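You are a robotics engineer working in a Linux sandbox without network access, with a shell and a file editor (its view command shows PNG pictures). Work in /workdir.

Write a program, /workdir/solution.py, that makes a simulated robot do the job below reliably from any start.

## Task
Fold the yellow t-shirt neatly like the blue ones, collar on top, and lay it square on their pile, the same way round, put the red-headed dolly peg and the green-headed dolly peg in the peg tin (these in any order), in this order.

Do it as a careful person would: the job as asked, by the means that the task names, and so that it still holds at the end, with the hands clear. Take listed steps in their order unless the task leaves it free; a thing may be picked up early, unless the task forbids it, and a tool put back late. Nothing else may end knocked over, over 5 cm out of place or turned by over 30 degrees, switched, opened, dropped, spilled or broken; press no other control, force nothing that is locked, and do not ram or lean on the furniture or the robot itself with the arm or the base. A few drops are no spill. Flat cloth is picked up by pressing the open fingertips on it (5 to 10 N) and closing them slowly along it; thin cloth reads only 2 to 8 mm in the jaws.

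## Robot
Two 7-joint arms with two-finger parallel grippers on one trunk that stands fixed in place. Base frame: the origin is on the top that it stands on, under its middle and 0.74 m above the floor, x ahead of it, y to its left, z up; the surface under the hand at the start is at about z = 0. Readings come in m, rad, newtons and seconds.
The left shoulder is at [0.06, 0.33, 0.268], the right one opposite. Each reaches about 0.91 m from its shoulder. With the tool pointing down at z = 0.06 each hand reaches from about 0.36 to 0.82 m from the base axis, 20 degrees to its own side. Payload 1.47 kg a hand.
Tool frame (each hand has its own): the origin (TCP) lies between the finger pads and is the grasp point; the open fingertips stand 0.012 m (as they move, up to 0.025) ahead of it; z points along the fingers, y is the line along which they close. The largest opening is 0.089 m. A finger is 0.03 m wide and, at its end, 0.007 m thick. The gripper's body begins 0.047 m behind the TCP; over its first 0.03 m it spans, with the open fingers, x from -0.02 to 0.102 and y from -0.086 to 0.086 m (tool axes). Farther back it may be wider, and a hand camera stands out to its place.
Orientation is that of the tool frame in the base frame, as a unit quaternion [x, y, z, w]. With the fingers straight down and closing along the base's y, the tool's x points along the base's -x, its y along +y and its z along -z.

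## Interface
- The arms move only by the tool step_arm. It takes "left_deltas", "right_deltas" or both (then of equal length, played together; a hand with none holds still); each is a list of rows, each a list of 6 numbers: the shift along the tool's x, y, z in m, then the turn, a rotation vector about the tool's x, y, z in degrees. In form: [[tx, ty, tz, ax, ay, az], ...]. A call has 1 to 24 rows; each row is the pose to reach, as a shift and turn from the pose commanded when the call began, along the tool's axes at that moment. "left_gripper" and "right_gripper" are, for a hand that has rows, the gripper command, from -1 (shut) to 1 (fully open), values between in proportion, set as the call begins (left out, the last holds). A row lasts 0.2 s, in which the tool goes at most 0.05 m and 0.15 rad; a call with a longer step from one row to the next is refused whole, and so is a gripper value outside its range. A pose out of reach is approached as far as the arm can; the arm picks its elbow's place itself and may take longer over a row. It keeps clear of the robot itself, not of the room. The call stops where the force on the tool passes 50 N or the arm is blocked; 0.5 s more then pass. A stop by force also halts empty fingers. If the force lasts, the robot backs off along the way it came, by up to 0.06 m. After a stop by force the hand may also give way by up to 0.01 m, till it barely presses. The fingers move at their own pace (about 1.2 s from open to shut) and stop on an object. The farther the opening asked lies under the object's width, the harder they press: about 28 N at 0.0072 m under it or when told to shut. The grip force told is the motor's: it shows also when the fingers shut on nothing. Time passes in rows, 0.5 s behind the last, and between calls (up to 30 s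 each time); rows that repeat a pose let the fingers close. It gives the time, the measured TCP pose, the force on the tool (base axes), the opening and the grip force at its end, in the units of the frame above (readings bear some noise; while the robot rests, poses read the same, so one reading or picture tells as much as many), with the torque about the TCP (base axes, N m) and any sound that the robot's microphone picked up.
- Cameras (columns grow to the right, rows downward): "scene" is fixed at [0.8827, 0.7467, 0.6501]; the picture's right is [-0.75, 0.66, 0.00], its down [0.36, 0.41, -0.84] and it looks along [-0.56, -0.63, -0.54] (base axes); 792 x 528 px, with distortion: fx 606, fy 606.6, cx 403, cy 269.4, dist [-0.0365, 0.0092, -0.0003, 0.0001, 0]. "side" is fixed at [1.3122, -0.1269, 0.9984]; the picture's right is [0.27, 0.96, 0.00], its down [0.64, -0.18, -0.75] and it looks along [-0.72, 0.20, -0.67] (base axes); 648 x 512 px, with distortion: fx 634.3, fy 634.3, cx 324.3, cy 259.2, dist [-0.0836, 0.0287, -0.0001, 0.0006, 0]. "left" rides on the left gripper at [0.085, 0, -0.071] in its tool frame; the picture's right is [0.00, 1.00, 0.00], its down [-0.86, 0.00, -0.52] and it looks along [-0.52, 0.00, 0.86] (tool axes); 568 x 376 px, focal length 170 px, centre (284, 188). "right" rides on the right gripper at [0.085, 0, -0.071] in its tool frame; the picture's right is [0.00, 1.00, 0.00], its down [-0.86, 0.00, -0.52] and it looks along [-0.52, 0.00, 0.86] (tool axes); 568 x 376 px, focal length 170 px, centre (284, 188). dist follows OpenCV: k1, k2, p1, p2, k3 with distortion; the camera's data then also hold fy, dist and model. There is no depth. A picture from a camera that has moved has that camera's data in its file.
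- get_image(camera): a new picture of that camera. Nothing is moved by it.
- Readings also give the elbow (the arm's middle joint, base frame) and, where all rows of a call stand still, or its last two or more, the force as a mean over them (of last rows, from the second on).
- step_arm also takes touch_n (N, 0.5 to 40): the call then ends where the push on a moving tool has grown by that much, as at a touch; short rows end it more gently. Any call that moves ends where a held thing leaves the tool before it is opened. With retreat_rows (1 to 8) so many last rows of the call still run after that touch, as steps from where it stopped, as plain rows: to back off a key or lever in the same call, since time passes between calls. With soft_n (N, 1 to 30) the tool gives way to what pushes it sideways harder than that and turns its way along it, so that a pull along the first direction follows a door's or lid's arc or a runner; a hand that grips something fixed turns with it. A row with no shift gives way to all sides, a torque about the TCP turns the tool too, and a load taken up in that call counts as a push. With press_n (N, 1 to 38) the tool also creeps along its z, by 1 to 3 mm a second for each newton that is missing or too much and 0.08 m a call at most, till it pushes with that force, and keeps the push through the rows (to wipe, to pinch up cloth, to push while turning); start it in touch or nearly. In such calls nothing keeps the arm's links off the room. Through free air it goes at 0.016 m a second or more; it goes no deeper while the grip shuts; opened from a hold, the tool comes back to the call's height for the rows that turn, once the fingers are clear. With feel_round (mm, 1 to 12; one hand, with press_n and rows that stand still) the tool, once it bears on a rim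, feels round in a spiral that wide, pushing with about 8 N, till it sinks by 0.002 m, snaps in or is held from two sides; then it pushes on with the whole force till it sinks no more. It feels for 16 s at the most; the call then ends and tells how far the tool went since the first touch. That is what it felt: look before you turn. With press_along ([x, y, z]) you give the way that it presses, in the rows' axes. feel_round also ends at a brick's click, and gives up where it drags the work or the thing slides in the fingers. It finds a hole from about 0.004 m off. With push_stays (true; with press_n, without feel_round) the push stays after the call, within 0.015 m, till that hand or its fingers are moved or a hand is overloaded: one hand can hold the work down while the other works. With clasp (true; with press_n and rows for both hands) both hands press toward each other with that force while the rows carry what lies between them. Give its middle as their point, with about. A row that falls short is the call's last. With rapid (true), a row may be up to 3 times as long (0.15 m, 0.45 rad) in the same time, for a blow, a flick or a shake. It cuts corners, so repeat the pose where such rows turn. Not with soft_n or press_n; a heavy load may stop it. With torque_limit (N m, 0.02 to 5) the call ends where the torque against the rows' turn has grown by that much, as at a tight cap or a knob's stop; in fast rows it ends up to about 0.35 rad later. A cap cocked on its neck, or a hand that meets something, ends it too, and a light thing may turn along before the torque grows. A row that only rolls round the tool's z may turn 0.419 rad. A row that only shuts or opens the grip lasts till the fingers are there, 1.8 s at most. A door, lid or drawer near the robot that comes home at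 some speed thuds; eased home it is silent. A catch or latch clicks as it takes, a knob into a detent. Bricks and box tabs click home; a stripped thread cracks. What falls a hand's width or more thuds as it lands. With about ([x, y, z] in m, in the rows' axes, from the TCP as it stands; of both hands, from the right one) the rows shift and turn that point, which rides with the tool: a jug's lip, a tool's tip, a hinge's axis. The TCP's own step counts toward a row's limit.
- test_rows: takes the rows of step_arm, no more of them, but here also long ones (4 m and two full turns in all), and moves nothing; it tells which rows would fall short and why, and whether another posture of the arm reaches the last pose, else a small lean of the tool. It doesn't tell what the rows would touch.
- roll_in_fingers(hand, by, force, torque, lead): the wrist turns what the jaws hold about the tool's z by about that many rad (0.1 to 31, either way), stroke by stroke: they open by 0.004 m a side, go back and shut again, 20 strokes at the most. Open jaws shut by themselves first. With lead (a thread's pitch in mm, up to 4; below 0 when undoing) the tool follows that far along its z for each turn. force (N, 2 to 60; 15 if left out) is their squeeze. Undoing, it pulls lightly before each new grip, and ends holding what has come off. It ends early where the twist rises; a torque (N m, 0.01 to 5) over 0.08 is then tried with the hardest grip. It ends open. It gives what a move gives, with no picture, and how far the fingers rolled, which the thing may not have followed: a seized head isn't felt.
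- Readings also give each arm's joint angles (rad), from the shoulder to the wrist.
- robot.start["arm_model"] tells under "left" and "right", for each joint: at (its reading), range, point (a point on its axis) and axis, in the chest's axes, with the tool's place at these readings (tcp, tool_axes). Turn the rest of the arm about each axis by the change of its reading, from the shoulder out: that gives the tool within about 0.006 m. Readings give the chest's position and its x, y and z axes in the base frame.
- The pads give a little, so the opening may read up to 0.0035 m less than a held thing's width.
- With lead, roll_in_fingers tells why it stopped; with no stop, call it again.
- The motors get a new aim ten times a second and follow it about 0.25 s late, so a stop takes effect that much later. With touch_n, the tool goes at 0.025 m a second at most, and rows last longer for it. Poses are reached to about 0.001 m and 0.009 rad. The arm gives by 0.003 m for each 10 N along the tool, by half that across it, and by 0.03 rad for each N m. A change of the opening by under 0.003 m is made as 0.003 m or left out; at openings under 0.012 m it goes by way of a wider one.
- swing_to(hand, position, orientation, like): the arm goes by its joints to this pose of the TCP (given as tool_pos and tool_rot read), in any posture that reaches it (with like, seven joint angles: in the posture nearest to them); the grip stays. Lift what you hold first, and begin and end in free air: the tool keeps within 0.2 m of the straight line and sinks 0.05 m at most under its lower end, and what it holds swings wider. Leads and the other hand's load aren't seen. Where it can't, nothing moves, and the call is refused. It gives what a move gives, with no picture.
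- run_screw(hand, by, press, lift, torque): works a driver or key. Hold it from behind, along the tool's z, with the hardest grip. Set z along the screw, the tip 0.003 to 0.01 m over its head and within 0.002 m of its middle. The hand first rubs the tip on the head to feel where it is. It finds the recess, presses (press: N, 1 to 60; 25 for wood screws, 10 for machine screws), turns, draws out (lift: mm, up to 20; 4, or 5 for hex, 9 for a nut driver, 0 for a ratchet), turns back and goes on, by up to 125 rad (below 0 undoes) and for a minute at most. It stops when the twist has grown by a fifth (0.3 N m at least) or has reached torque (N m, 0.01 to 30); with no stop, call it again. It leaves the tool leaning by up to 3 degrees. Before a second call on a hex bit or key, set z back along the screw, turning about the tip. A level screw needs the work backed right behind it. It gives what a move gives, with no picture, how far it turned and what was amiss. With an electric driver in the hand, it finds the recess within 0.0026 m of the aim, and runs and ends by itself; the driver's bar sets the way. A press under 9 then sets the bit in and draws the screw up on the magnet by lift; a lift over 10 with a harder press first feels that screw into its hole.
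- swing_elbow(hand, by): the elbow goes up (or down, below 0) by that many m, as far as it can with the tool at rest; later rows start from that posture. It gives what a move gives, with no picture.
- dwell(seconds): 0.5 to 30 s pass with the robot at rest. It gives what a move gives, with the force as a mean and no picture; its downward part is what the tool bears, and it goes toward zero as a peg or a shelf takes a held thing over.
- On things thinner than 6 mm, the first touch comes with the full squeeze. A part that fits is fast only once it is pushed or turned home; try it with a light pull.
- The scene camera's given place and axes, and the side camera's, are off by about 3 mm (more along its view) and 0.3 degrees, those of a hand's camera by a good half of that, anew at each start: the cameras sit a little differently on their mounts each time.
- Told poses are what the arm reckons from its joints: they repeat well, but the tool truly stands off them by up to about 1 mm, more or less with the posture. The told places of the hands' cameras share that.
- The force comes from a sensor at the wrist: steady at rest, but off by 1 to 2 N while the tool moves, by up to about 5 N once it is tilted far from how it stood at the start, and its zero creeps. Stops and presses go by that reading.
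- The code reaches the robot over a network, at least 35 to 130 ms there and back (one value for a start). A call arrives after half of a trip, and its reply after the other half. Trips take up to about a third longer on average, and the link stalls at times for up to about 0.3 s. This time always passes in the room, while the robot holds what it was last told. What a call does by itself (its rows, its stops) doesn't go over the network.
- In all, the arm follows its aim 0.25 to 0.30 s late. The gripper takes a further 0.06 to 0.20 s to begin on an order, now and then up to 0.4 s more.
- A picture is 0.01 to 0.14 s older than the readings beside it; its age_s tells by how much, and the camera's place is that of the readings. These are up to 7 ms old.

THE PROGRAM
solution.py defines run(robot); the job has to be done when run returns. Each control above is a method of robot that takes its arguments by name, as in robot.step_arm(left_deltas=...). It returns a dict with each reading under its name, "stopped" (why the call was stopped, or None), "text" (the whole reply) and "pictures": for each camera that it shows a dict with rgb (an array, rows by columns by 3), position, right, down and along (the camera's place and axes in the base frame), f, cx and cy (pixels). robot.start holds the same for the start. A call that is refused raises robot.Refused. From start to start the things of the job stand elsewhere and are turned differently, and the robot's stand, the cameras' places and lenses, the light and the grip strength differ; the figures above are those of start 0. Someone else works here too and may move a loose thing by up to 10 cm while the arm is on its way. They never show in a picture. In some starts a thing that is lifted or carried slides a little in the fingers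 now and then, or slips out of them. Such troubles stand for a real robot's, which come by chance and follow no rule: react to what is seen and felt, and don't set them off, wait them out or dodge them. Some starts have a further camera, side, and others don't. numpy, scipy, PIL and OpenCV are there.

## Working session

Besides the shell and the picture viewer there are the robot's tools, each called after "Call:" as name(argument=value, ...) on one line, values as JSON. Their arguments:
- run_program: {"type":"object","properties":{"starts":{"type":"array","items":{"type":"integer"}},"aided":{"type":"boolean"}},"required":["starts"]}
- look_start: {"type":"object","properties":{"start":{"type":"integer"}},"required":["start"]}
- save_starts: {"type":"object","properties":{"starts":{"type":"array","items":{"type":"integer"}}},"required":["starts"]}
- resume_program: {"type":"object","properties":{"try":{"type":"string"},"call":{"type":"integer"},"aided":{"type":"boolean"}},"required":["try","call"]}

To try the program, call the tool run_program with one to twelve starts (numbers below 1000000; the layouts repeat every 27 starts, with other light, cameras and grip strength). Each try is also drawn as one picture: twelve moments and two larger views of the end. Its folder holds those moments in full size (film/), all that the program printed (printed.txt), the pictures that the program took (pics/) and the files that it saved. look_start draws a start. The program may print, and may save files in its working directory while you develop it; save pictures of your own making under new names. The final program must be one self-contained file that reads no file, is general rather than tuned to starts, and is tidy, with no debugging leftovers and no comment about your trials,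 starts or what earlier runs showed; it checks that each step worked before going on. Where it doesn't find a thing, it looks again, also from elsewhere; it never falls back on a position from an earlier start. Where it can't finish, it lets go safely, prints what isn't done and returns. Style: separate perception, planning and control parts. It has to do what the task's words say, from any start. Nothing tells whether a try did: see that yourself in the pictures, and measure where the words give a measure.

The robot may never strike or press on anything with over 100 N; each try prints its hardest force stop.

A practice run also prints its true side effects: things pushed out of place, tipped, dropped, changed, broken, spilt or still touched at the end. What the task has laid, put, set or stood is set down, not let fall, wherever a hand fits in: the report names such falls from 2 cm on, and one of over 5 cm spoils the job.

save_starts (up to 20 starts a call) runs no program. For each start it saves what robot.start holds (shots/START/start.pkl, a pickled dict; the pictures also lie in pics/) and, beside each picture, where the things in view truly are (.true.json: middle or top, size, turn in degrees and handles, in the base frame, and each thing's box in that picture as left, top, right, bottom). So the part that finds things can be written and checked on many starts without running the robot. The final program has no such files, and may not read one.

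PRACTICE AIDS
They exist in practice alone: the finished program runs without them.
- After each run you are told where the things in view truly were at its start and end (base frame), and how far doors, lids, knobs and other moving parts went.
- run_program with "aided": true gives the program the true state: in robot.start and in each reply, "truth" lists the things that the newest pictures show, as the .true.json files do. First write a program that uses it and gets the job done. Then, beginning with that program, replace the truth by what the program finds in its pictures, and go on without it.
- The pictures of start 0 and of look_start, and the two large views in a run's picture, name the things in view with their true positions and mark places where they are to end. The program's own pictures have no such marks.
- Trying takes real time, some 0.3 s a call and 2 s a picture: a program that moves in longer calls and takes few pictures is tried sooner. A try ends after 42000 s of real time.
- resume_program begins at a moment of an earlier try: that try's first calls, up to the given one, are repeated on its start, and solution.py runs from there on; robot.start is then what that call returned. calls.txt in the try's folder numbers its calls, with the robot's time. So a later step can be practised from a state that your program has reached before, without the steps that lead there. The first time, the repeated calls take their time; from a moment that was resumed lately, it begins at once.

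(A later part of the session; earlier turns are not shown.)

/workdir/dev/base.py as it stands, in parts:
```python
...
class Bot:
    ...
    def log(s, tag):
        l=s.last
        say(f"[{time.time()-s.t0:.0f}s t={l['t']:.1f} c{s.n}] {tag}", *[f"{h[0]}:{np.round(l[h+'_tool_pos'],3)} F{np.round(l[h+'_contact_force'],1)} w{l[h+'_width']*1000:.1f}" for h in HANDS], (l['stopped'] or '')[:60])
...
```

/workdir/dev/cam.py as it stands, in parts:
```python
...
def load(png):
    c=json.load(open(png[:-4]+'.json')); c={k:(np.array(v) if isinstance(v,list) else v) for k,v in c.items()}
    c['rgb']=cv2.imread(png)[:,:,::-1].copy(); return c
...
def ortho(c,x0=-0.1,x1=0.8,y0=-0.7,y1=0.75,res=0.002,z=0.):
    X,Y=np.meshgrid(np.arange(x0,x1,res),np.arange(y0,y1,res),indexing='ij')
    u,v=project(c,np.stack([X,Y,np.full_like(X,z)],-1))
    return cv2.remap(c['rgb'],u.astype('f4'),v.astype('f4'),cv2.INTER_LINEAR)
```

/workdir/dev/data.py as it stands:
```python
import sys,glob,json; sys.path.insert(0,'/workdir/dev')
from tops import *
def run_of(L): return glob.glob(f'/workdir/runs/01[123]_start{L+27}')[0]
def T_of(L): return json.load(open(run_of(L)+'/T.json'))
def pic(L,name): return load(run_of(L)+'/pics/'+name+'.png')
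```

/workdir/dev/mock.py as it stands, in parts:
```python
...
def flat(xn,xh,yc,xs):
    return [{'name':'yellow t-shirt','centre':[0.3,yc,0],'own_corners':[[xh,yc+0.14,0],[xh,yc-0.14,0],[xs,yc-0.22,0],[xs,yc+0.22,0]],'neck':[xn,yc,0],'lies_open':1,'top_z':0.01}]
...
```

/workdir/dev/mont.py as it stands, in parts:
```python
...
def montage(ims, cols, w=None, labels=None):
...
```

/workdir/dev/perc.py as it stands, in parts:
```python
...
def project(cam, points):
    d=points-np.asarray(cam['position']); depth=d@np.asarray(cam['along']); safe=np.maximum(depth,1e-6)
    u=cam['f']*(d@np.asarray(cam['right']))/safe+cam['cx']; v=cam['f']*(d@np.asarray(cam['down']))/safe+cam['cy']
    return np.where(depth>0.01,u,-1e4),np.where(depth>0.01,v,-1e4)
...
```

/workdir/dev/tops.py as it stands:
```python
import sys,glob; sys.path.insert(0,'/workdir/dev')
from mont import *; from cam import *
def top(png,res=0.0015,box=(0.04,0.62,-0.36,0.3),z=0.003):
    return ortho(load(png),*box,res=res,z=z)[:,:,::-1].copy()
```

View /workdir/tmp/a.png

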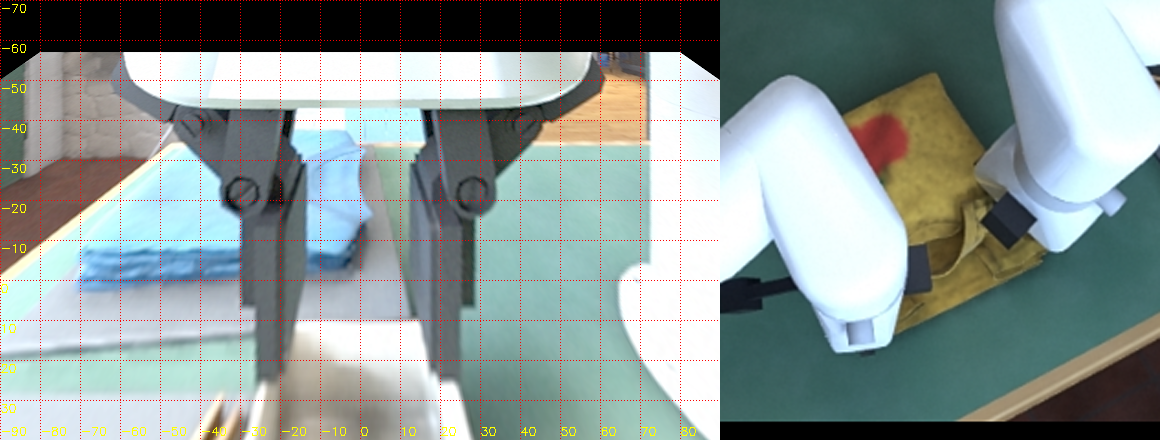

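```bash
cd /workdir
python - <<'E'
import sys; sys.path.insert(0,'dev')
from data import *
def chroma(rgb):
    x=np.log(cv2.GaussianBlur(rgb.astype('f4'),(0,0),0.6)+4)
    return np.dstack([x[...,0]-x[...,1],x[...,2]-x[...,1],x[...,1]])
def at(c,C,P):
    u,v=project(c,np.array(P,float).reshape(1,-1,3)); return np.median(cv2.remap(C,u.astype('f4'),v.astype('f4'),cv2.INTER_LINEAR)[0],0)
for name in ('005_left','010_left'):
  R={}
  for L in range(27):
    c=pic(L,name); T=T_of(L); C=chroma(c['rgb']); g=C.reshape(-1,3); g=g[(g[:,0]<-0.15)&(g[:,1]<0.06)&(g[:,1]>-0.3)]; t=np.median(g,0); C=(C-t).astype('f4')
    for k in ('red','green'):
        p=T[k+'-headed dolly peg']; d=np.array([np.cos(np.radians(p['yaw'])),np.sin(np.radians(p['yaw'])),0]); m=np.array(p['centre']); n=np.array([-d[1],d[0],0])
        pts=[m+0.038*d+a*d+b*n for a in np.linspace(-.006,.006,7) for b in np.linspace(-.006,.006,7)]
        V=np.array([at(c,C,[q]) for q in pts]); s=V[:,0]*(1 if k=='red' else -1); R.setdefault(k,[]).append(V[np.argsort(-s)[:10]].mean(0))
        R.setdefault('wood',[]).append(at(c,C,[m+a*d+b*n+[0,0,0.008] for a in np.linspace(-.04,.025,10) for b in (-0.004,0.004)]))
    tin=np.array(T['peg tin']['centre']); R.setdefault('tinfloor',[]).append(at(c,C,[[tin[0],tin[1],0.012]]))
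    R.setdefault('rim',[]).append(at(c,C,[[tin[0]+s*0.041,tin[1],0.053] for s in (1,-1)]))
    R.setdefault('board',[]).append(at(c,C,[[tin[0]+a,tin[1]+b,0.008] for a in (0.06,0.1,0.14,0.18) for b in (-.04,0,.04)]))
    R.setdefault('blue',[]).append(at(c,C,[T['folded blue t-shirt']['centre']]))
    R.setdefault('table',[]).append(t)
  print(name)
  for k,v in R.items(): v=np.array(v); print(f'  {k:9s}',np.round(v.min(0),2),np.round(np.median(v,0),2),np.round(v.max(0),2))
E
```

```text
005_left
  red       [ 0.83 -0.07 -1.27] [ 1.14  0.07 -0.75] [ 1.29  0.14 -0.37]
  wood      [ 0.31 -0.18 -0.44] [ 0.49 -0.1   0.16] [0.57 0.03 0.37]
  green     [-0.6  -0.25 -0.58] [-0.32 -0.17 -0.27] [-0.16 -0.08 -0.01]
  tinfloor  [ 0.29 -0.06  0.14] [0.38 0.04 0.45] [0.45 0.15 0.64]
  rim       [ 0.25 -0.02 -0.17] [0.33 0.06 0.19] [0.42 0.14 0.48]
  board     [ 0.25  0.13 -0.11] [0.28 0.17 0.02] [0.31 0.19 0.15]
  blue      [-0.52  0.37 -0.16] [-0.35  0.48 -0.05] [-0.29  0.55  0.25]
  table     [-0.49 -0.17  4.76] [-0.36 -0.09  4.92] [-0.26 -0.01  5.23]
010_left
  red       [ 1.14 -0.01 -1.09] [ 1.3   0.04 -0.91] [ 1.38  0.09 -0.5 ]
  wood      [ 0.29 -0.2  -0.35] [ 0.52 -0.13  0.13] [ 0.59 -0.02  0.45]
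  green     [-0.62 -0.26 -0.55] [-0.48 -0.24 -0.34] [-0.38 -0.18 -0.13]
  tinfloor  [ 0.33 -0.05 -0.01] [ 0.37 -0.    0.14] [0.44 0.05 0.24]
  rim       [ 0.21 -0.02 -0.37] [ 0.26  0.06 -0.09] [0.39 0.14 0.45]
  board     [ 0.26  0.14 -0.18] [ 0.28  0.16 -0.07] [0.31 0.18 0.05]
  blue      [-0.38  0.42 -0.2 ] [-0.29  0.46 -0.09] [-0.23  0.53  0.33]
  table     [-0.5  -0.18  4.79] [-0.36 -0.09  5.  ] [-0.26 -0.01  5.4 ]
```

```bash
mkdir -p /workdir/src; cd /workdir; cat > src/1_geometry.py <<'E'
"""Fold the yellow t-shirt, lay it on the pile of blue ones, then put both dolly pegs in the tin.

The shirt is stretched out by its sleeves, laid flat on its front by its hem, folded in from both
sides and then in half, and turned and carried to the pile with both hands.

Lengths are metres in the base frame, angles are degrees. A pose is the array
[x, y, z, yaw, lean_x, lean_y]: the tool turned by yaw about the vertical and then tipped from
straight down, so that its fingers point along the lean. The fingers close across the yaw, and the
hand's camera sits on the side opposite to it.
"""
from dataclasses import dataclass

import cv2
import numpy as np
from scipy import ndimage
from scipy.spatial.transform import Rotation

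HANDS = ('left', 'right')
SHOULDER = {'left': np.array([0.06, 0.33, 0.268]), 'right': np.array([0.06, -0.33, 0.268])}
AHEAD = np.array([1.0, 0.0])
FULL_OPENING = 0.089
FINGERTIP = 0.025  # how far the nearly shut fingertips stand ahead of the tool's origin

SHIRT_LENGTH, SHIRT_WIDTH, COLLAR_WIDTH = 0.437, 0.32, 0.104
PILE_TOP, PILE_AREA = 0.05, 0.041
TIN_LENGTH, TIN_WIDTH, TIN_RIM, TIN_FLOOR = 0.125, 0.085, 0.053, 0.012
PEG_LENGTH, PEG_WIDTH, PEG_HEIGHT = 0.09, 0.016, 0.016
PEG_COLOURS = ('red', 'green')


class Trouble(Exception):
    """A step did not work out."""


# ======================================================================================= geometry

def unit(vector):
    return np.asarray(vector, float) / np.linalg.norm(vector)


def heading(vector):
    return float(np.degrees(np.arctan2(vector[1], vector[0])))


def direction(angle):
    return np.array([np.cos(np.radians(angle)), np.sin(np.radians(angle))])


def left_of(vector):
    return np.array([-vector[1], vector[0]])


def near_angle(angle, reference, period=360):
    """The equivalent of an angle that lies nearest to the reference."""
    return reference + (angle - reference + period / 2) % period - period / 2


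@dataclass
class Box:
    """A level rectangle; its length runs along the axis."""
    centre: np.ndarray
    axis: np.ndarray
    length: float
    width: float

    def at(self, along, across=0.0):
        return self.centre + along * self.axis + across * left_of(self.axis)

    def local(self, points):
        return (points - self.centre) @ np.array([self.axis, left_of(self.axis)]).T

    def distance(self, points):
        """Distance from the outline, negative inside."""
        beyond = np.abs(self.local(points)) - [self.length / 2, self.width / 2]
        return np.linalg.norm(np.maximum(beyond, 0), axis=-1) + np.minimum(beyond.max(axis=-1), 0)


def pose(xy, z, yaw, lean=(0, 0)):
    return np.array([xy[0], xy[1], z, yaw, lean[0], lean[1]], float)


def shifted(start, xy=(0, 0), z=0.0):
    return start + pose(xy, z, 0)


def lean_rotation(lean):
    return Rotation.from_rotvec([lean[1], -lean[0], 0], degrees=True)


def orientation(tool):
    fingers_down = Rotation.from_euler('y', 180, degrees=True)
    return lean_rotation(tool[4:]) * Rotation.from_euler('z', tool[3], degrees=True) * fingers_down


def bearing(hand, xy):
    return heading(xy[:2] - SHOULDER[hand][:2])


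E
cat > src/2_perception.py <<'E'
# ===================================================================================== perception

class TopView:
    """A hand camera's picture laid onto a level plane.

    red and blue are log ratios to green, light is log green. All three are taken relative to the
    table top in the same picture, which cancels exposure and colour cast.
    """

    def __init__(self, picture, height, around=None, radius=0.15, cell=0.002):
        low, high = ((0.0, -0.65), (0.85, 0.8)) if around is None else (around - radius, around + radius)
        self.cell = cell
        self.points = np.dstack(np.meshgrid(np.arange(low[0], high[0], cell),
                                            np.arange(low[1], high[1], cell), indexing='ij'))
        rays = np.dstack([self.points, np.full(self.points.shape[:2], height)]) - picture['position']
        depth = np.maximum(rays @ picture['along'], 1e-6)
        column = (picture['f'] * (rays @ picture['right']) / depth + picture['cx']).astype('f4')
        row = (picture['f'] * (rays @ picture['down']) / depth + picture['cy']).astype('f4')
        rows, columns = picture['rgb'].shape[:2]
        self.seen = (column >= 0) & (column <= columns - 1) & (row >= 0) & (row <= rows - 1)
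        colours = cv2.remap(self._relative_colours(picture['rgb']), column, row, cv2.INTER_LINEAR)
        self.red, self.blue, self.light = np.moveaxis(colours, -1, 0)

    @staticmethod
    def _relative_colours(rgb):
        red, green, blue = np.moveaxis(np.log(cv2.GaussianBlur(rgb.astype('f4'), (0, 0), 0.7) + 4), -1, 0)
        colours = np.dstack([red - green, blue - green, green])
        sample = colours[::3, ::3].reshape(-1, 3)
        table = sample[(sample[:, 0] < -0.15) & (sample[:, 1] < 0.06) & (sample[:, 1] > -0.3)]
        if len(table) < 100:
            raise Trouble('the table top is not in view')
        return colours - np.median(table, axis=0)

    def bare_table(self):
        return self.seen & (np.abs(self.red) < 0.19) & (np.abs(self.blue) < 0.16)

    def sample(self, layer, points):
        index = (points - self.points[0, 0]) / self.cell
        return ndimage.map_coordinates(layer, np.moveaxis(index, -1, 0), order=1)


def opened(mask, size):
    return cv2.morphologyEx(mask.astype('u1'), cv2.MORPH_OPEN, np.ones((size, size), 'u1')) > 0


def grown(mask, size):
    return cv2.dilate(mask.astype('u1'), np.ones((size, size), 'u1')) > 0


def blobs(view, mask, smallest, largest=np.inf):
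    """The connected parts of a mask within a range of areas, largest first."""
    _, labels, stats, _ = cv2.connectedComponentsWithStats(mask.astype('u1'))
    areas = stats[1:, cv2.CC_STAT_AREA] * view.cell ** 2
    return [labels == index + 1 for index in np.argsort(-areas) if smallest <= areas[index] <= largest]


def fit_box(points, axis, spread=30):
    """The tightest rectangle whose axis is within the spread of the given one, spurs left out."""
    points = points[::max(1, len(points) // 3000) | 1]

    def box_at(angle):
        frame = Box(np.zeros(2), direction(angle), 0, 0)
        low, high = np.percentile(frame.local(points), [1.5, 98.5], axis=0)
        return Box(frame.at(*(low + high) / 2), frame.axis, *(high - low) / 0.97)

    angle = heading(axis)
    for steps in (np.arange(-spread, spread + 1, 3), np.arange(-2.5, 2.6, 0.5)):
        best = min((box_at(angle + step) for step in steps), key=lambda box: box.length * box.width)
        angle = heading(best.axis)
    return best


def extent(points, origin, way, half_width=0.012):
    """How far the points reach from the origin in a narrow lane along the given way."""
    along, across = Box(origin, way, 0, 0).local(points).T
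    lane = along[np.abs(across) < half_width]
    return float(np.percentile(lane, 99.5)) if len(lane) else 0.0


def extreme(points, way):
    reach = points @ way
    return points[reach > reach.max() - 0.002].mean(axis=0)


@dataclass
class Cloth:
    """The yellow shirt's footprint."""
    points: np.ndarray
    area: float
    shows_print: bool


def cloth_mask(view):
    cores = blobs(view, opened((view.blue < -0.43) & (view.red > 0.25), 5), 0.004)
    if not cores:
        return np.zeros_like(view.seen)
    fringe = grown(cores[0], 5) & (view.blue < -0.33)
    return ndimage.binary_fill_holes(cores[0] | fringe)


def find_cloth(picture, height):
    view = TopView(picture, height)
    mask = cloth_mask(view)
    if not mask.any():
        return None
    printed = opened(mask & (view.red > 0.9), 3).sum() * view.cell ** 2
    return Cloth(view.points[mask], mask.sum() * view.cell ** 2, printed > 0.001)


def find_tips(cloth):
    """The two ends of a heap, right one first, each with the way that its corner points."""
    hull = cv2.convexHull(cloth.points.astype('f4'))[:, 0].astype(float)
    spans = np.linalg.norm(hull[:, None] - hull[None], axis=-1)
    ends = hull[list(np.unravel_index(spans.argmax(), spans.shape))]
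    tips = []
    for tip in sorted(ends, key=lambda end: end[0] + end[1]):
        corner = cloth.points[np.linalg.norm(cloth.points - tip, axis=1) < 0.028]
        tips.append((tip, unit(tip - corner.mean(axis=0))))
    return tips


def find_hem(cloth):
    """The left and the right corner of the edge that lies farthest from the robot."""
    far = cloth.points[cloth.points[:, 0] > cloth.points[:, 0].max() - 0.1]
    return extreme(far, direction(45)), extreme(far, direction(-45))


def find_body(cloth):
    """The shirt lying collar toward the robot, as a box along its middle from collar to hem."""
    left, right = find_hem(cloth)
    hem = Box((left + right) / 2, -left_of(unit(left - right)), 0, np.linalg.norm(left - right))
    local = hem.local(cloth.points)
    top = local[local[:, 0] < local[:, 0].min() + 0.04]
    middle = top[:, 1].mean()
    sides = [top[side * (top[:, 1] - middle) > 0.015] for side in (1, -1)]
    collar = np.array([top[:, 0].min(), middle])
    if all(len(side) for side in sides):
        tips = [extreme(side, -AHEAD) for side in sides]
        if abs(tips[0][1] - tips[1][1] - COLLAR_WIDTH) < 0.025:
            collar = (tips[0] + tips[1]) / 2
    return Box(hem.at(collar[0] / 2, collar[1]), hem.axis, -collar[0], hem.width)


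def find_room(picture):
    """The x of the table's far edge, and points of what stands on the table besides the shirt."""
    view = TopView(picture, 0.0)
    x, y = np.moveaxis(view.points, -1, 0)
    clear = opened(view.bare_table(), 3) | grown(cloth_mask(view), 9)
    end = x[:, 0][(clear & (np.abs(y) < 0.2)).sum(axis=1) * view.cell > 0.15].max()
    taken = opened(view.seen & ~clear, 4) & (x > 0.18) & (x < end - 0.012)
    return end + 0.012, view.points[taken & grown(~taken, 3)]


def find_free_table(picture):
    """Points on the bare table, with their distances from everything else."""
    view = TopView(picture, 0.0, cell=0.004)
    free = ~opened(~view.bare_table(), 2)
    return view.points[free], ndimage.distance_transform_edt(free)[free] * view.cell


def find_pile(picture):
    """The top blue shirt, its axis running from the collar to the fold."""
    view = TopView(picture, PILE_TOP - 0.006)
    for mask in blobs(view, opened((view.blue > 0.28) & (view.red < 0.05), 5), 0.75 * PILE_AREA, 1.4 * PILE_AREA):
        points = view.points[ndimage.binary_fill_holes(mask)]
        box = fit_box(points, AHEAD, 45)
        if box.width > box.length:
            box = Box(box.centre, left_of(box.axis), box.width, box.length)
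        if len(points) * view.cell ** 2 < 0.85 * box.length * box.width or box.length > 1.5 * box.width:
            continue
        along = box.local(points)[:, 0]
        rim = box.length / 2 - 0.012
        if (along > rim).sum() < (along < -rim).sum():
            box.axis, along = -box.axis, -along
        collar, fold = np.percentile(along, [0.1, 99.7])
        return Box(box.at((collar + fold) / 2), box.axis, fold - collar, box.width)
    return None


def find_tin(picture, near=None):
    """The tin, found by its bright, colourless rim."""
    view = TopView(picture, TIN_RIM, near, radius=0.2, cell=0.003)
    pale = np.clip(2 - np.abs(view.red - 0.33) / 0.13, 0, 1) * np.clip(2 - np.abs(view.blue - 0.05) / 0.13, 0, 1)
    shine = (pale * np.clip(view.light + 0.9, 0, 1.6)).astype('f4')
    offsets = np.dstack(np.meshgrid(*[np.arange(-29, 30) * view.cell] * 2, indexing='ij'))

    def response(angle):
        depth = Box(np.zeros(2), direction(angle), TIN_LENGTH, TIN_WIDTH).distance(offsets)
        rim, outside = (np.exp(-((depth - at) / 0.0025) ** 2) for at in (-0.002, 0.005))
        return cv2.filter2D(shine, -1, (rim / rim.sum() - outside / outside.sum()).astype('f4'))

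    angle = max(range(0, 180, 10), key=lambda angle: response(angle).max())
    angle = max(angle + np.arange(-6, 7, 2), key=lambda angle: response(angle).max())
    match = response(angle)
    if match.max() < 0.2:
        return None
    centre = view.points[np.unravel_index(match.argmax(), match.shape)]
    return Box(centre, direction(angle), TIN_LENGTH, TIN_WIDTH)


def find_heads(view, colour):
    """The places of small balls of a peg head's colour."""
    mask = view.red > 0.8 if colour == 'red' else (view.red < -0.13) & (view.blue < -0.07)
    return [view.points[blob].mean(axis=0) for blob in blobs(view, opened(mask, 3), 3e-5, 6e-4)[:12]]


def find_peg(picture, colour, near=None):
    """The peg with a head of this colour; its axis points to the head."""
    view = TopView(picture, PEG_HEIGHT, near, radius=0.16, cell=0.002 if near is None else 0.001)
    wood = np.clip((view.red - view.blue - 0.3) / 0.2, 0, 1) * (view.blue > -0.38) * (view.red < 0.8)
    angles = np.radians(np.arange(0, 360, 3))[:, None, None]
    back = np.linspace(0.012, 0.074, 14)[:, None]

    def share(head, sides):
        x = head[0] - back * np.cos(angles) - np.array(sides) * np.sin(angles)
        y = head[1] - back * np.sin(angles) + np.array(sides) * np.cos(angles)
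        return view.sample(wood, np.stack([x, y], axis=-1)).mean(axis=(1, 2))

    best, found = 0.3, None
    for head in find_heads(view, colour):
        scores = share(head, [-0.005, 0, 0.005]) - np.maximum(share(head, [-0.019]), share(head, [0.019]))
        if scores.max() > best:
            best, axis = scores.max(), direction(np.degrees(angles.flat[scores.argmax()]))
            found = Box(head - (PEG_LENGTH - PEG_WIDTH) / 2 * axis, axis, PEG_LENGTH, PEG_WIDTH)
    if found is None:
        return None
    body = view.points[(wood > 0.5) & (found.distance(view.points) < 0.007)]
    along, across = found.local(body).T
    slope, offset = np.polyfit(along, across, 1)
    return Box(found.at(0, offset), unit(found.at(1, slope) - found.centre), PEG_LENGTH, PEG_WIDTH)


def pegs_in_tin(picture, tin):
    view = TopView(picture, TIN_FLOOR + PEG_WIDTH / 2, tin.centre, radius=0.1, cell=0.001)
    return {colour for colour in PEG_COLOURS if any(tin.distance(head) < -0.003 for head in find_heads(view, colour))}


E
cat > dev/tp.py <<'E'
import sys,time; sys.path.insert(0,'/workdir/dev')
from data import *
exec(open('/workdir/src/1_geometry.py').read()+open('/workdir/src/2_perception.py').read())
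def err(b,t,per=360,off=0):
    if b is None: return '     none      '
    return '%4.0f %4.0f %4.0f°'%(*(1000*(b.centre-t['centre'][:2])),near_angle(heading(b.axis)-t['yaw']-off,0,per))
if __name__=='__main__':
  t0=time.time()
  for L in range(27):
    T=T_of(L); s=f'{L:2d} pile'
    for n in ('005_left','008_left'):
        b=find_pile(pic(L,n)); s+=' '+err(b,T['folded blue t-shirt'],360,-90)
    s+=' %.3f %.3f'%(b.length,b.width) if b else ''
    s+=' |tin'
    for n,near in (('005_left',None),('010_left',1),('017_left',1)): s+=' '+err(find_tin(pic(L,n),near and np.array(T['peg tin']['centre'][:2])),T['peg tin'],180)
    for k,m in (('red','012_left'),('green','015_left')):
        t=T[k+'-headed dolly peg']; s+=' |'+k[0]
        for n,near in (('005_left',None),(m,1)): s+=' '+err(find_peg(pic(L,n),k,near and np.array(t['centre'][:2])),t)
    print(s)
  print(time.time()-t0)
E
python dev/tp.py
```

```text
 0 pile   -2   -2    0°    3   -2    0° 0.211 0.177 |tin    2   -1    0°    4   -5    0°    4   -8    0° |r    1   -1   -1°    2   -3   -0° |g    3   -0    0°    3   -3    0°
 1 pile    3    3    4°    5    3   -1° 0.212 0.175 |tin    2    2    0°    4    1    0°    4   -5    0° |r  165  448 -175°   -0   -1    0° |g      none          3    0    1°
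 2 pile    4    1  179°    2    1    1° 0.207 0.178 |tin    5    1    0°    4   -2    0°  100  -32  -90° |r  -99 -380    0°    2   -4    1° |g    4    3    3°    3    3   -1°
 3 pile    2    3    0°    5    4  179° 0.208 0.177 |tin    2    3    0°    4    1    0°    4   -5    0° |r   -2    4    0°    2    3    1° |g    1    4   -0°   -2    3    1°
 4 pile    4   -1    2°    5   -2    2° 0.216 0.177 |tin    3   -6    1°    4   -2    1°    1   -5    1° |r    4   -4    1°    2    0   -0° |g    3   -1   -2°    6   -2   -0°Traceback (most recent call last):
  File "/workdir/dev/tp.py", line 18, in <module>
    for n,near in (('005_left',None),(m,1)): s+=' '+err(find_peg(pic(L,n),k,near and np.array(t['centre'][:2])),t)
                                                                 ~~~^^^^^
  File "/workdir/dev/data.py", line 5, in pic
    def pic(L,name): return load(run_of(L)+'/pics/'+name+'.png')
                            ~~~~^^^^^^^^^^^^^^^^^^^^^^^^^^^^^^^^
  File "/workdir/dev/cam.py", line 3, in load
    c=json.load(open(png[:-4]+'.json')); c={k:(np.array(v) if isinstance(v,list) else v) for k,v in c.items()}
                ~~~~^^^^^^^^^^^^^^^^^^
FileNotFoundError: [Errno 2] No such file or directory: '/workdir/runs/011_start32/pics/012_left.json'
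```

```bash
cd /workdir; cat >> dev/data.py <<'E'
def pic(L,name):
    side=name[4:]; k={'004':1,'007':2,'005':1,'008':2,'010':3,'012':4,'015':5,'017':6}[name[:3]]
    return load(sorted(glob.glob(run_of(L)+f'/pics/*{side}.png'))[k])
E
python - <<'E'
import sys; sys.path.insert(0,'dev')
from tp import *
ims=[]
for L in (1,2,3):
    c=pic(L,'008_left'); t=T_of(L)['folded blue t-shirt']; m=np.array(t['centre'][:2])
    v=TopView(c,0.04,m,0.16,0.001); im=ortho(c,m[0]-.16,m[0]+.16,m[1]-.16,m[1]+.16,0.001,0.04)[:,:,::-1].copy()
    mask=(v.blue>0.28)&(v.red<0.05); cs,_=cv2.findContours(mask.astype('u1'),cv2.RETR_EXTERNAL,cv2.CHAIN_APPROX_NONE); cv2.drawContours(im,cs,-1,(0,0,255),1)
    b=Box(m,direction(t['yaw']-90),0.229,0.189); P=[((b.at(i*.1145,j*.0945)-m+.16)*1000)[::-1] for i,j in ((1,1),(1,-1),(-1,-1),(-1,1))]; cv2.polylines(im,[np.int32(P)],True,(0,255,255),1)
    ims.append(im[::-1,::-1])
for L in (1,2): ims.append(pic(L,'005_left')['rgb'][:,:,::-1])
ims.append(pic(2,'017_left')['rgb'][:,:,::-1])
cv2.imwrite('tmp/a.png',montage(ims,3,568))
E
```

```text
(no output)
```

View /workdir/tmp/a.png

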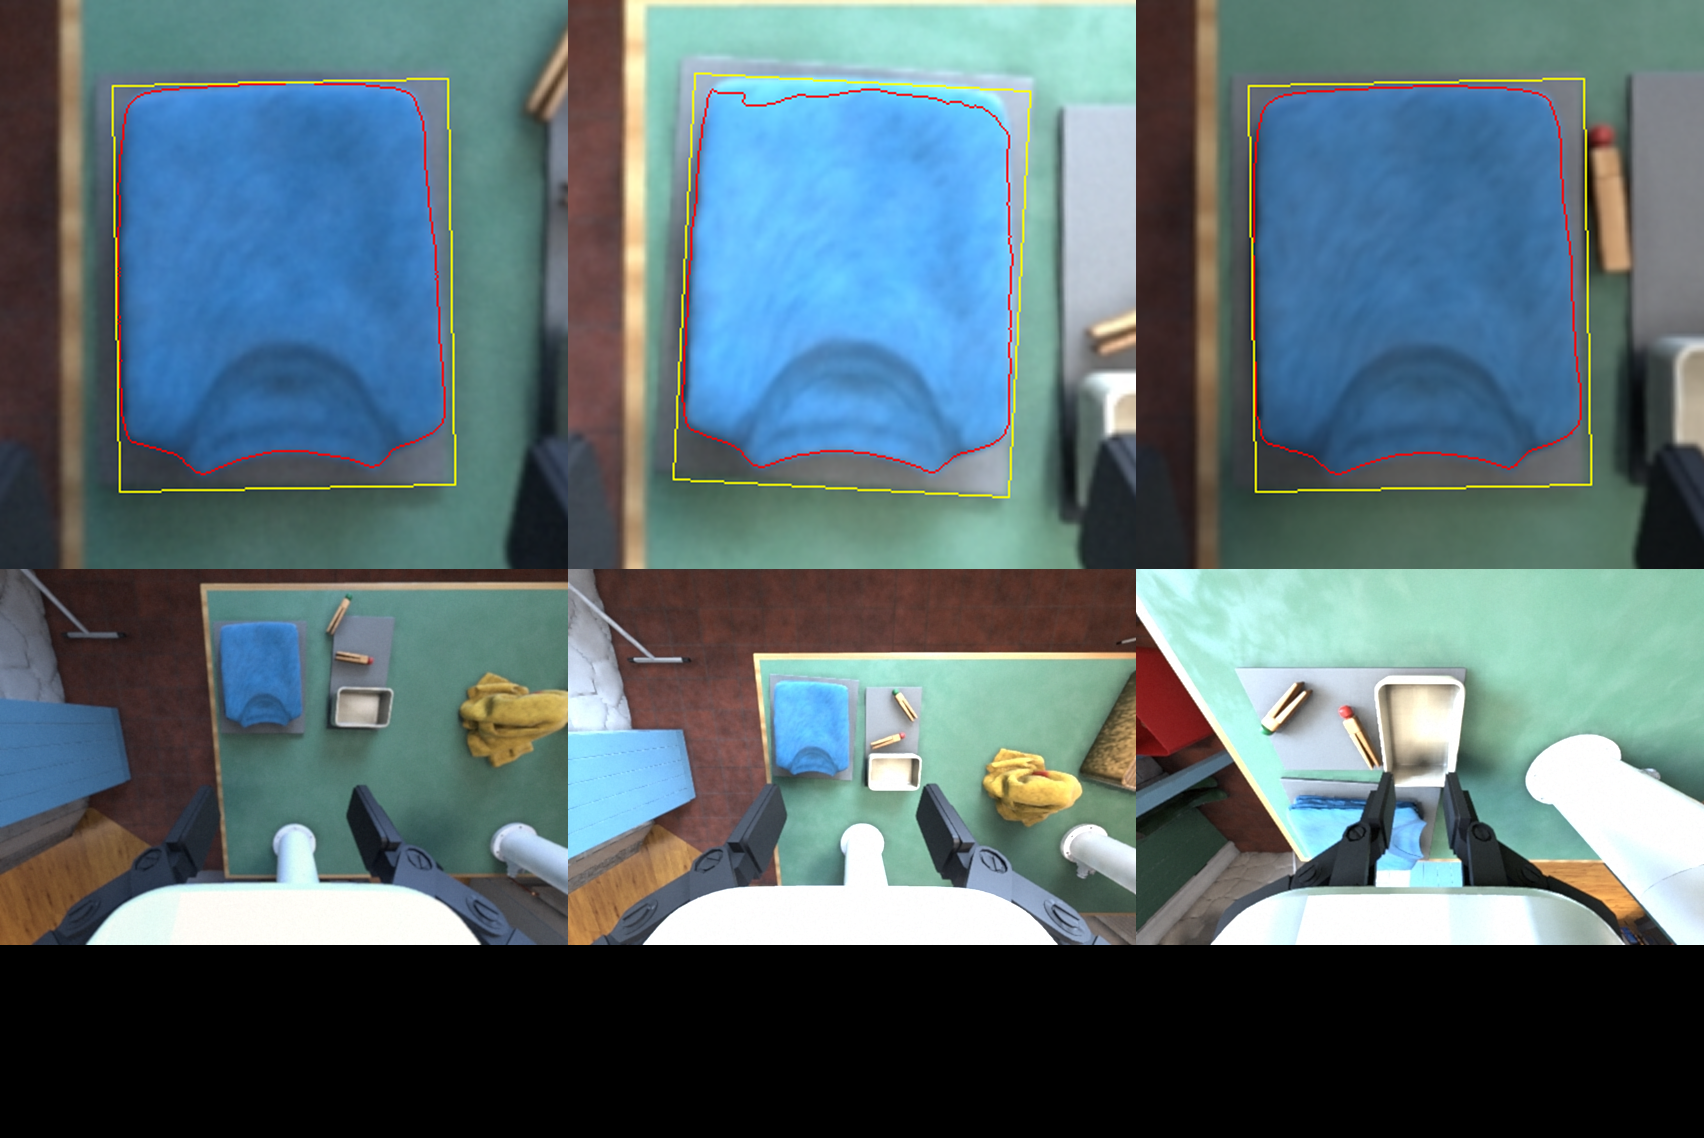

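```bash
cd /workdir; python - <<'E'
import sys; sys.path.insert(0,'dev')
from tp import *
ims=[]
for n in ('010_left','017_left'):
  for L in (0,1,2,3,4,14):
    c=pic(L,n); t=T_of(L)['peg tin']; m=np.array(t['centre'][:2])
    im=ortho(c,m[0]-.09,m[0]+.09,m[1]-.09,m[1]+.09,0.0006,0.053)[:,:,::-1].copy()
    b=Box(m,direction(t['yaw']),0.125,0.085); P=[((b.at(i*.0625,j*.0425)-m+.09)/0.0006)[::-1] for i,j in ((1,1),(1,-1),(-1,-1),(-1,1))]; cv2.polylines(im,[np.int32(P)],True,(0,0,255),1)
    ims.append(im[::-1,::-1])
cv2.imwrite('tmp/a.png',montage(ims,6))
E
```

```text
(no output)
```

View /workdir/tmp/a.png

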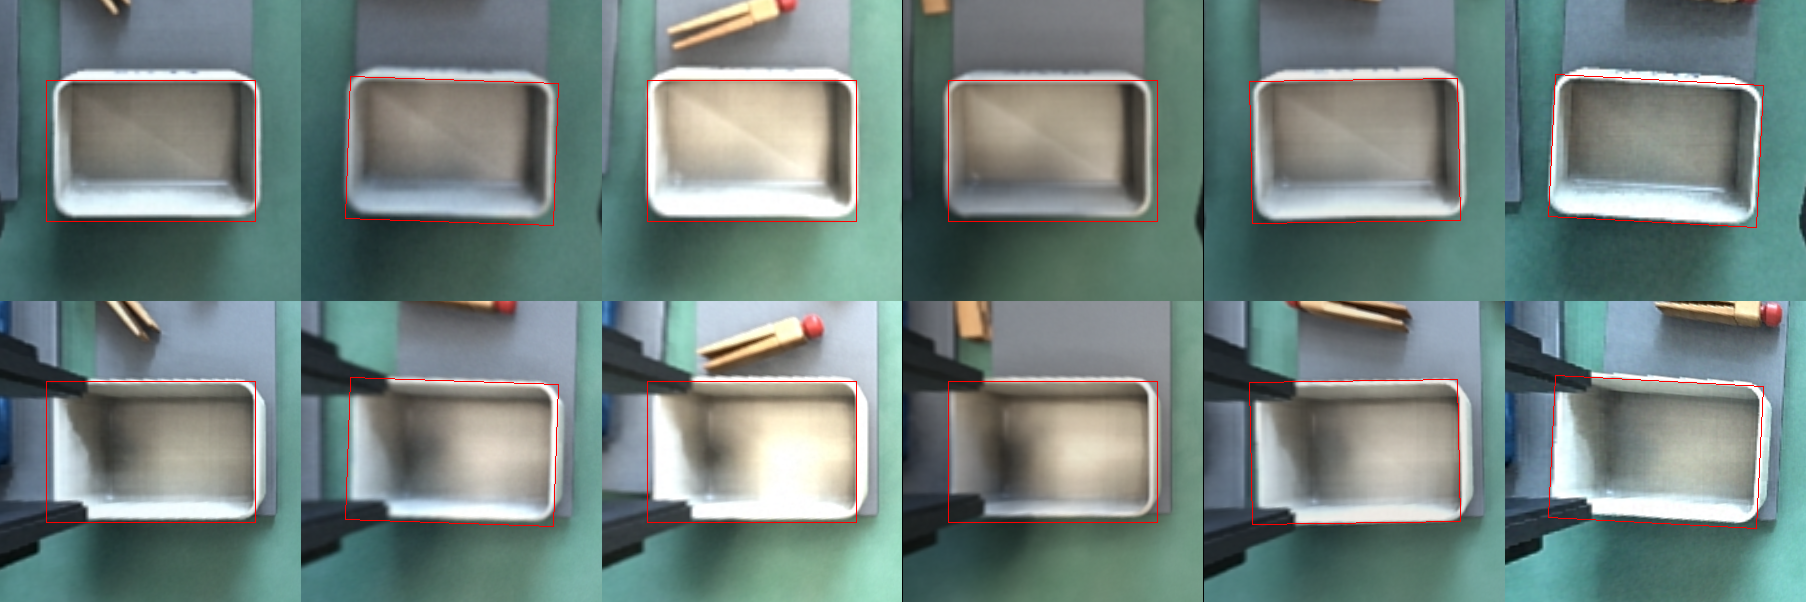

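```bash
cd /workdir; python - <<'E'
import re
p='src/2_perception.py'; s=open(p).read()
a=s.index('def find_pile'); b=s.index('def pegs_in_tin')
s=s[:a]+'''def find_pile(picture):
    """The top blue shirt, its axis running from the collar to the fold."""
    view = TopView(picture, PILE_TOP - 0.01)
    blue = opened((view.blue - view.red > 0.25) & (view.blue > 0.1), 5)
    for mask in blobs(view, blue, 0.75 * PILE_AREA, 1.4 * PILE_AREA):
        points = view.points[ndimage.binary_fill_holes(mask)]
        box = fit_box(points, AHEAD, 45)
        if box.width > box.length:
            box = Box(box.centre, left_of(box.axis), box.width, box.length)
        if len(points) * view.cell ** 2 < 0.85 * box.length * box.width or box.length > 1.5 * box.width:
            continue
        along = box.local(points)[:, 0]
        if (along > along.max() - 0.018).sum() < (along < along.min() + 0.018).sum():
            box.axis, along = -box.axis, -along
        # The thin collar points and the rounded sides read a little small.
        collar, fold = along.min() - 0.008, np.percentile(along, 99.7) + 0.002
        return Box(box.at((collar + fold) / 2), box.axis, fold - collar, box.width + 0.007)
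    return None


def tin_silhouette(tin, camera):
    """What the tin covers in the plane of its rim, the outer walls that face the camera included."""
    half, nadir = np.array([tin.length, tin.width]) / 2, tin.local(camera[:2])
    shrink = (camera[2] - TIN_RIM) / (camera[2] - TIN_FLOOR)
    low = np.minimum(-half, nadir - (half + nadir) * shrink)
    high = np.maximum(half, nadir + (half - nadir) * shrink)
    return Box(tin.at(*(low + high) / 2), tin.axis, *(high - low))


def find_tin(picture, near=None):
    """The tin, found by its pale outline round a warm-coloured floor."""
    view = TopView(picture, TIN_RIM, near, radius=0.2, cell=0.003)
    pale = np.clip(2 - np.abs(view.red - 0.33) / 0.13, 0, 1) * np.clip(2 - np.abs(view.blue - 0.05) / 0.13, 0, 1)
    shine = (pale * np.clip(view.light + 0.9, 0, 1.6)).astype('f4')
    warm = (np.clip((view.red - view.blue - 0.14) / 0.1, 0, 1) * (view.blue > -0.3) * (view.red < 0.7)).astype('f4')
    offsets = np.dstack(np.meshgrid(*[np.arange(-31, 32) * view.cell] * 2, indexing='ij'))

    def match(guess, angle):
        outline = tin_silhouette(Box(guess, direction(angle), TIN_LENGTH, TIN_WIDTH), picture['position'])
        depth = outline.distance(guess + offsets)
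        rim, outside, inside = (np.exp(-((depth - at) / 0.0025) ** 2) for at in (-0.003, 0.004, -0.025))
        scores = (cv2.filter2D(shine, -1, (rim / rim.sum() - outside / outside.sum()).astype('f4'))
                  * cv2.filter2D(warm, -1, (inside / inside.sum()).astype('f4')))
        return scores.max(), angle, view.points[np.unravel_index(scores.argmax(), scores.shape)]

    centre = np.asarray(picture['position'][:2]) if near is None else near
    _, angle, centre = max(match(centre, angle) for angle in range(0, 180, 12))
    score, angle, centre = max(match(centre, angle + step) for step in range(-6, 7, 2))
    return Box(centre, direction(angle), TIN_LENGTH, TIN_WIDTH) if score > 0.15 else None


def find_heads(view, colour):
    """The places of small balls of a peg head's colour."""
    mask = view.red > 0.8 if colour == 'red' else (view.red < -0.13) & (view.blue < -0.07)
    return [view.points[blob].mean(axis=0) for blob in blobs(view, opened(mask, 3), 3e-5, 6e-4)[:20]]


def find_peg(picture, colour, near=None):
    """The peg with a head of this colour: a wooden bar on plain ground. Its axis points to the head."""
    view = TopView(picture, PEG_HEIGHT, near, radius=0.16, cell=0.002 if near is None else 0.001)
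    wood = np.clip((view.red - view.blue - 0.3) / 0.2, 0, 1) * (view.blue > -0.38) * (view.red < 0.8)
    ground = (view.seen & (view.red - view.blue < 0.45)).astype(float)
    angles = np.radians(np.arange(0, 360, 3))[:, None, None]
    back = np.linspace(0.012, 0.074, 14)[:, None]

    def share(layer, head, *sides):
        x = head[0] - back * np.cos(angles) - np.array(sides) * np.sin(angles)
        y = head[1] - back * np.sin(angles) + np.array(sides) * np.cos(angles)
        return view.sample(layer, np.stack([x, y], axis=-1)).mean(axis=(1, 2))

    best, found = 0.3, None
    for head in find_heads(view, colour):
        scores = share(wood, head, -0.005, 0, 0.005) * share(ground, head, -0.018) * share(ground, head, 0.018)
        if scores.max() > best:
            best, axis = scores.max(), direction(np.degrees(angles.flat[scores.argmax()]))
            found = Box(head - (PEG_LENGTH - PEG_WIDTH) / 2 * axis, axis, PEG_LENGTH, PEG_WIDTH)
    if found is None:
        return None
    body = view.points[(wood > 0.5) & (found.distance(view.points) < 0.007)]
    slope, offset = np.polyfit(*found.local(body).T, 1)
    return Box(found.at(0, offset), unit(found.at(1, slope) - found.at(0, 0)), PEG_LENGTH, PEG_WIDTH)


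'''+s[b:]
s=s.replace("(view.blue < -0.43) & (view.red > 0.25)","(view.blue < -0.41) & (view.red > 0.25)")
open(p,'w').write(s)
p='dev/tp.py'; s=open(p).read()
s=s.replace("for n,near in (('005_left',None),(m,1))","for n,near in (('005_left',None),('010_left',None),(m,1))").replace("'%4.0f %4.0f %4.0f°'","'%3.0f%3.0f%3.0f°'").replace("'     none      '","'   none   '")
open(p,'w').write(s)
E
python dev/tp.py
```

```text
 0 pile  -4 -1  2°   0 -3 -1° 0.230 0.186 |tin   2 -1  0°   4 -5  0°   4 -5  0° |r   1 -1 -1°   2 -3 -0°   2 -3 -0° |g   3 -0  0°   4 -3  0°   3 -3  0°
 1 pile   0  3  0°   2  2  2° 0.226 0.185 |tin   2 -1  0°   4  1  0°   4 -5  0° |r   3  1  0°   2  1 -0°  -0 -1  0° |g    none      4  1  3°   3  0  1°
 2 pile   3  3  3°   2  1  0° 0.227 0.187 |tin   2 -2  0°   4 -2  0°   4 -8  0° |r    none      3 -2  0°   2 -4  1° |g   4  3  3°   5  2  2°   3  3 -1°
 3 pile  -1  4 -1°  -0  4  2° 0.226 0.185 |tin   2  3  0°   4  1  0°   4 -5  0° |r  -2  4  0°  -1 -0  1°   2  3  1° |g   1  4 -0°   0  3  0°  -2  3  1°
 4 pile   1 -1  0°   1 -2  1° 0.230 0.187 |tin   3 -6  1°   4 -5  1°   1 -5 -1° |r   4 -4  1°   4 -1 -0°   2  0 -0° |g   3 -1 -2°   3 -2 -1°   6 -2 -0°
 5 pile   4 -1  1°   1 -1 -3° 0.230 0.186 |tin   2 -2  0°   4 -2  0°   4 -5 -2° |r    none      3 -3  1°   1 -3  1° |g   3 -1 -1°   1 -1 -1°  -2 -1 -0°
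 6 pile   1  2 -3°   2  2  0° 0.226 0.186 |tin   2 -2  0°   4  1  0°   4 -5 -2° |r   3  2 -1°   4  2 -0°   2  2 -0° |g   2  2 -1°   3  2 -0°  -1  0  0°
 7 pile  -4  1  2°  -2  1  2° 0.225 0.185 |tin  -1  0  0°   1 -2  0°  -2 -5  0° |r  -0  1  2°  -1  0  3°  -4  3  0° |g  -3  1 -4°  -4  1 -5°  -3  1  0°
 8 pile  -5  3  2°  -2  4  0° 0.227 0.185 |tin  -1  4 -1°   1  4 -1°   1 -2 -1° |r  -3  4 -0°  -2  4  1°   0  5  0° |g  -4  4 -1°  -4  4 -1°  -6  2 -1°
 9 pile   1  3  0°   1  4  0° 0.226 0.186 |tin   2  1  0°   1  1  0°   4 -2  0° |r    none      2  3  1°   2  3  1° |g   4  6  1°   4  4 -0°  -0  5  1°
10 pile   0  3  0°   0  3  2° 0.228 0.186 |tin   3  2  0°   1 -2  0°   1 -2  0° |r   1  2  2°   0 -1  1°  -2 -3  1° |g   1  1 -0°   0 -2 -2°  -1  3 -0°
11 pile   1  0 -1°   1  1 -0° 0.227 0.184 |tin   1 -3  0°   4 -2  0°   1 -8  0° |r   1 -1  1°   1 -2  1°  -0 -1  1° |g  -0  0  1°  -1 -1  1°  -2 -1  0°
12 pile  -2  3  0°  -3  2  0° 0.229 0.188 |tin  -1  0  0°  -2  1  0°   1 -2  0° |r  -1  1  0°  -2  2  1°   0  3  0° |g    none     -3  0 -0°  -6 -3  0°
13 pile  -2  3 -1°  -1  3 -1° 0.228 0.186 |tin   2  3  0°   4  1  0°   4  1  0° |r   0  2  0°   1  0  0°   0 -2  1° |g   2  1 -0°   1 -2 -4°  -3  7  0°
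14 pile  -3  1  2°  -2  1  1° 0.227 0.186 |tin   1  0 -1°   1  1 -1°   4 -2 -1° |r -318380122°  -0 -1 -1°  -3 -4 -0° |g    none       none      4  0 -1°
15 pile  -3  4  1°  -3  3  1° 0.226 0.185 |tin  -2  1  0°  -2  1  0°   1 -2  0° |r  -2  2  0°  -3  2  0°  -2  4  0° |g  -4  3  1°  -4  2  1°  -6  3  1°
16 pile  -1  0 -0°  -1  0  2° 0.228 0.187 |tin  -1 -3 -1°   1 -2 -1°   1 -2  1° |r  -1 -0 -0°  -1 -2  0°  -3 -1  1° |g  -2 -0  1°  -1 -2 -1°  -2 -5 -1°
17 pile  -2  3  0°   0  3 -1° 0.226 0.182 |tin   3  2 -2°   1  1  0°   1 -5  0° |r    none      1  1  1°   1  1  1° |g   1  2 -0°   1  1 -1°  -2 -1  0°
18 pile   1  4 -1°   1  2  0° 0.230 0.188 |tin   2 -1 -1°   4  1 -1°   4 -8 -1° |r    none      2  1  1°  -4 -1  1° |g   1 -1  0°   2 -1 -0°  -3 -0 -0°
19 pile  -1  0  2°   2  1  2° 0.227 0.187 |tin   2 -3  0°   1 -2  0°   4 -2 -2° |r   2  0  2°   1 -1  0°  -1 -2  2° |g   1  3 -1°   1  2 -1°   4 -1 -0°
20 pile  -3  0 -0°  -2  1  2° 0.228 0.186 |tin  -1 -3  0°   1 -2  0°   1 -5  0° |r  -2  1  0°  -1  0  0°  -4 -2 -0° |g  -3  0  1°  -1 -1 -4°  -5 -4 -1°
21 pile  -4  2  2°  -1  3  0° 0.226 0.186 |tin  -1  1 -1°   1  1 -1°   1 -5 -1° |r  -0  2 -1°  -0  2  0°  -3  2  0° |g  -1  2 -0°  -1  2 -1°  -4  1  1°
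22 pile   0  3  0°   2  4  0° 0.227 0.186 |tin   3  1 -1°   1  1 -1°   4 -2 -1° |r   2  3  0°   2  3  1°   0  4  1° |g   1  5  1°   0  5 -2°  -2  4  1°
23 pile   0  2 -1°  -1  0 -1° 0.232 0.188 |tin   2 -3  0°   1 -2  0°   1 -2  0° |r   3  1 -1°   3  2 -1°   1  0 -1° |g   2 -3  1°   1 -2  1°   1 -3 -0°
24 pile  10  4-179°  -3  3  2° 0.224 0.186 |tin   1  0  0°   1  1  0°   4 -5  0° |r   0  1 -0°   1  0  0°  -1  0 -0° |g   1  3  2°   1  2 -3°  -5 -0 -1°
25 pile  -0  5  0°  -1  4  0° 0.227 0.187 |tin   2  2  0°   1  1  0°   1 -2  0° |r    none      0  4  4°  -1  5  0° |g   1  3 -1°  -0  3  0°  -5 -1 -0°
26 pile  -2  2  1°  -2  2  2° 0.231 0.188 |tin  -3 -2  0°   1 -2  0°  -2 -2  0° |r  -1 -0  0°   0 -1  1°  -0  1 -0° |g  -1  0  3°   0 -1  3°  -4 -4 -0°
21.35688591003418
```

```bash
cd /workdir; python - <<'E'
import sys; sys.path.insert(0,'dev')
from tp import *
ims=[pic(14,n)['rgb'][:,:,::-1] for n in ('005_left','010_left')]
c=pic(14,'010_left'); m=np.array(T_of(14)['green-headed dolly peg']['centre'][:2]); v=TopView(c,0.016,m,0.08,0.001)
ims+= [ortho(c,m[0]-.08,m[0]+.08,m[1]-.08,m[1]+.08,0.001,0.016)[::-1,::-1,::-1]]+[np.clip(128+x*200,0,255).astype('u1')[::-1,::-1] for x in (v.red,v.blue,v.red-v.blue-0.3)]
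cv2.imwrite('tmp/a.png',montage(ims,3,450))
print(find_heads(v,'green'))
E
```

```text
[]
```

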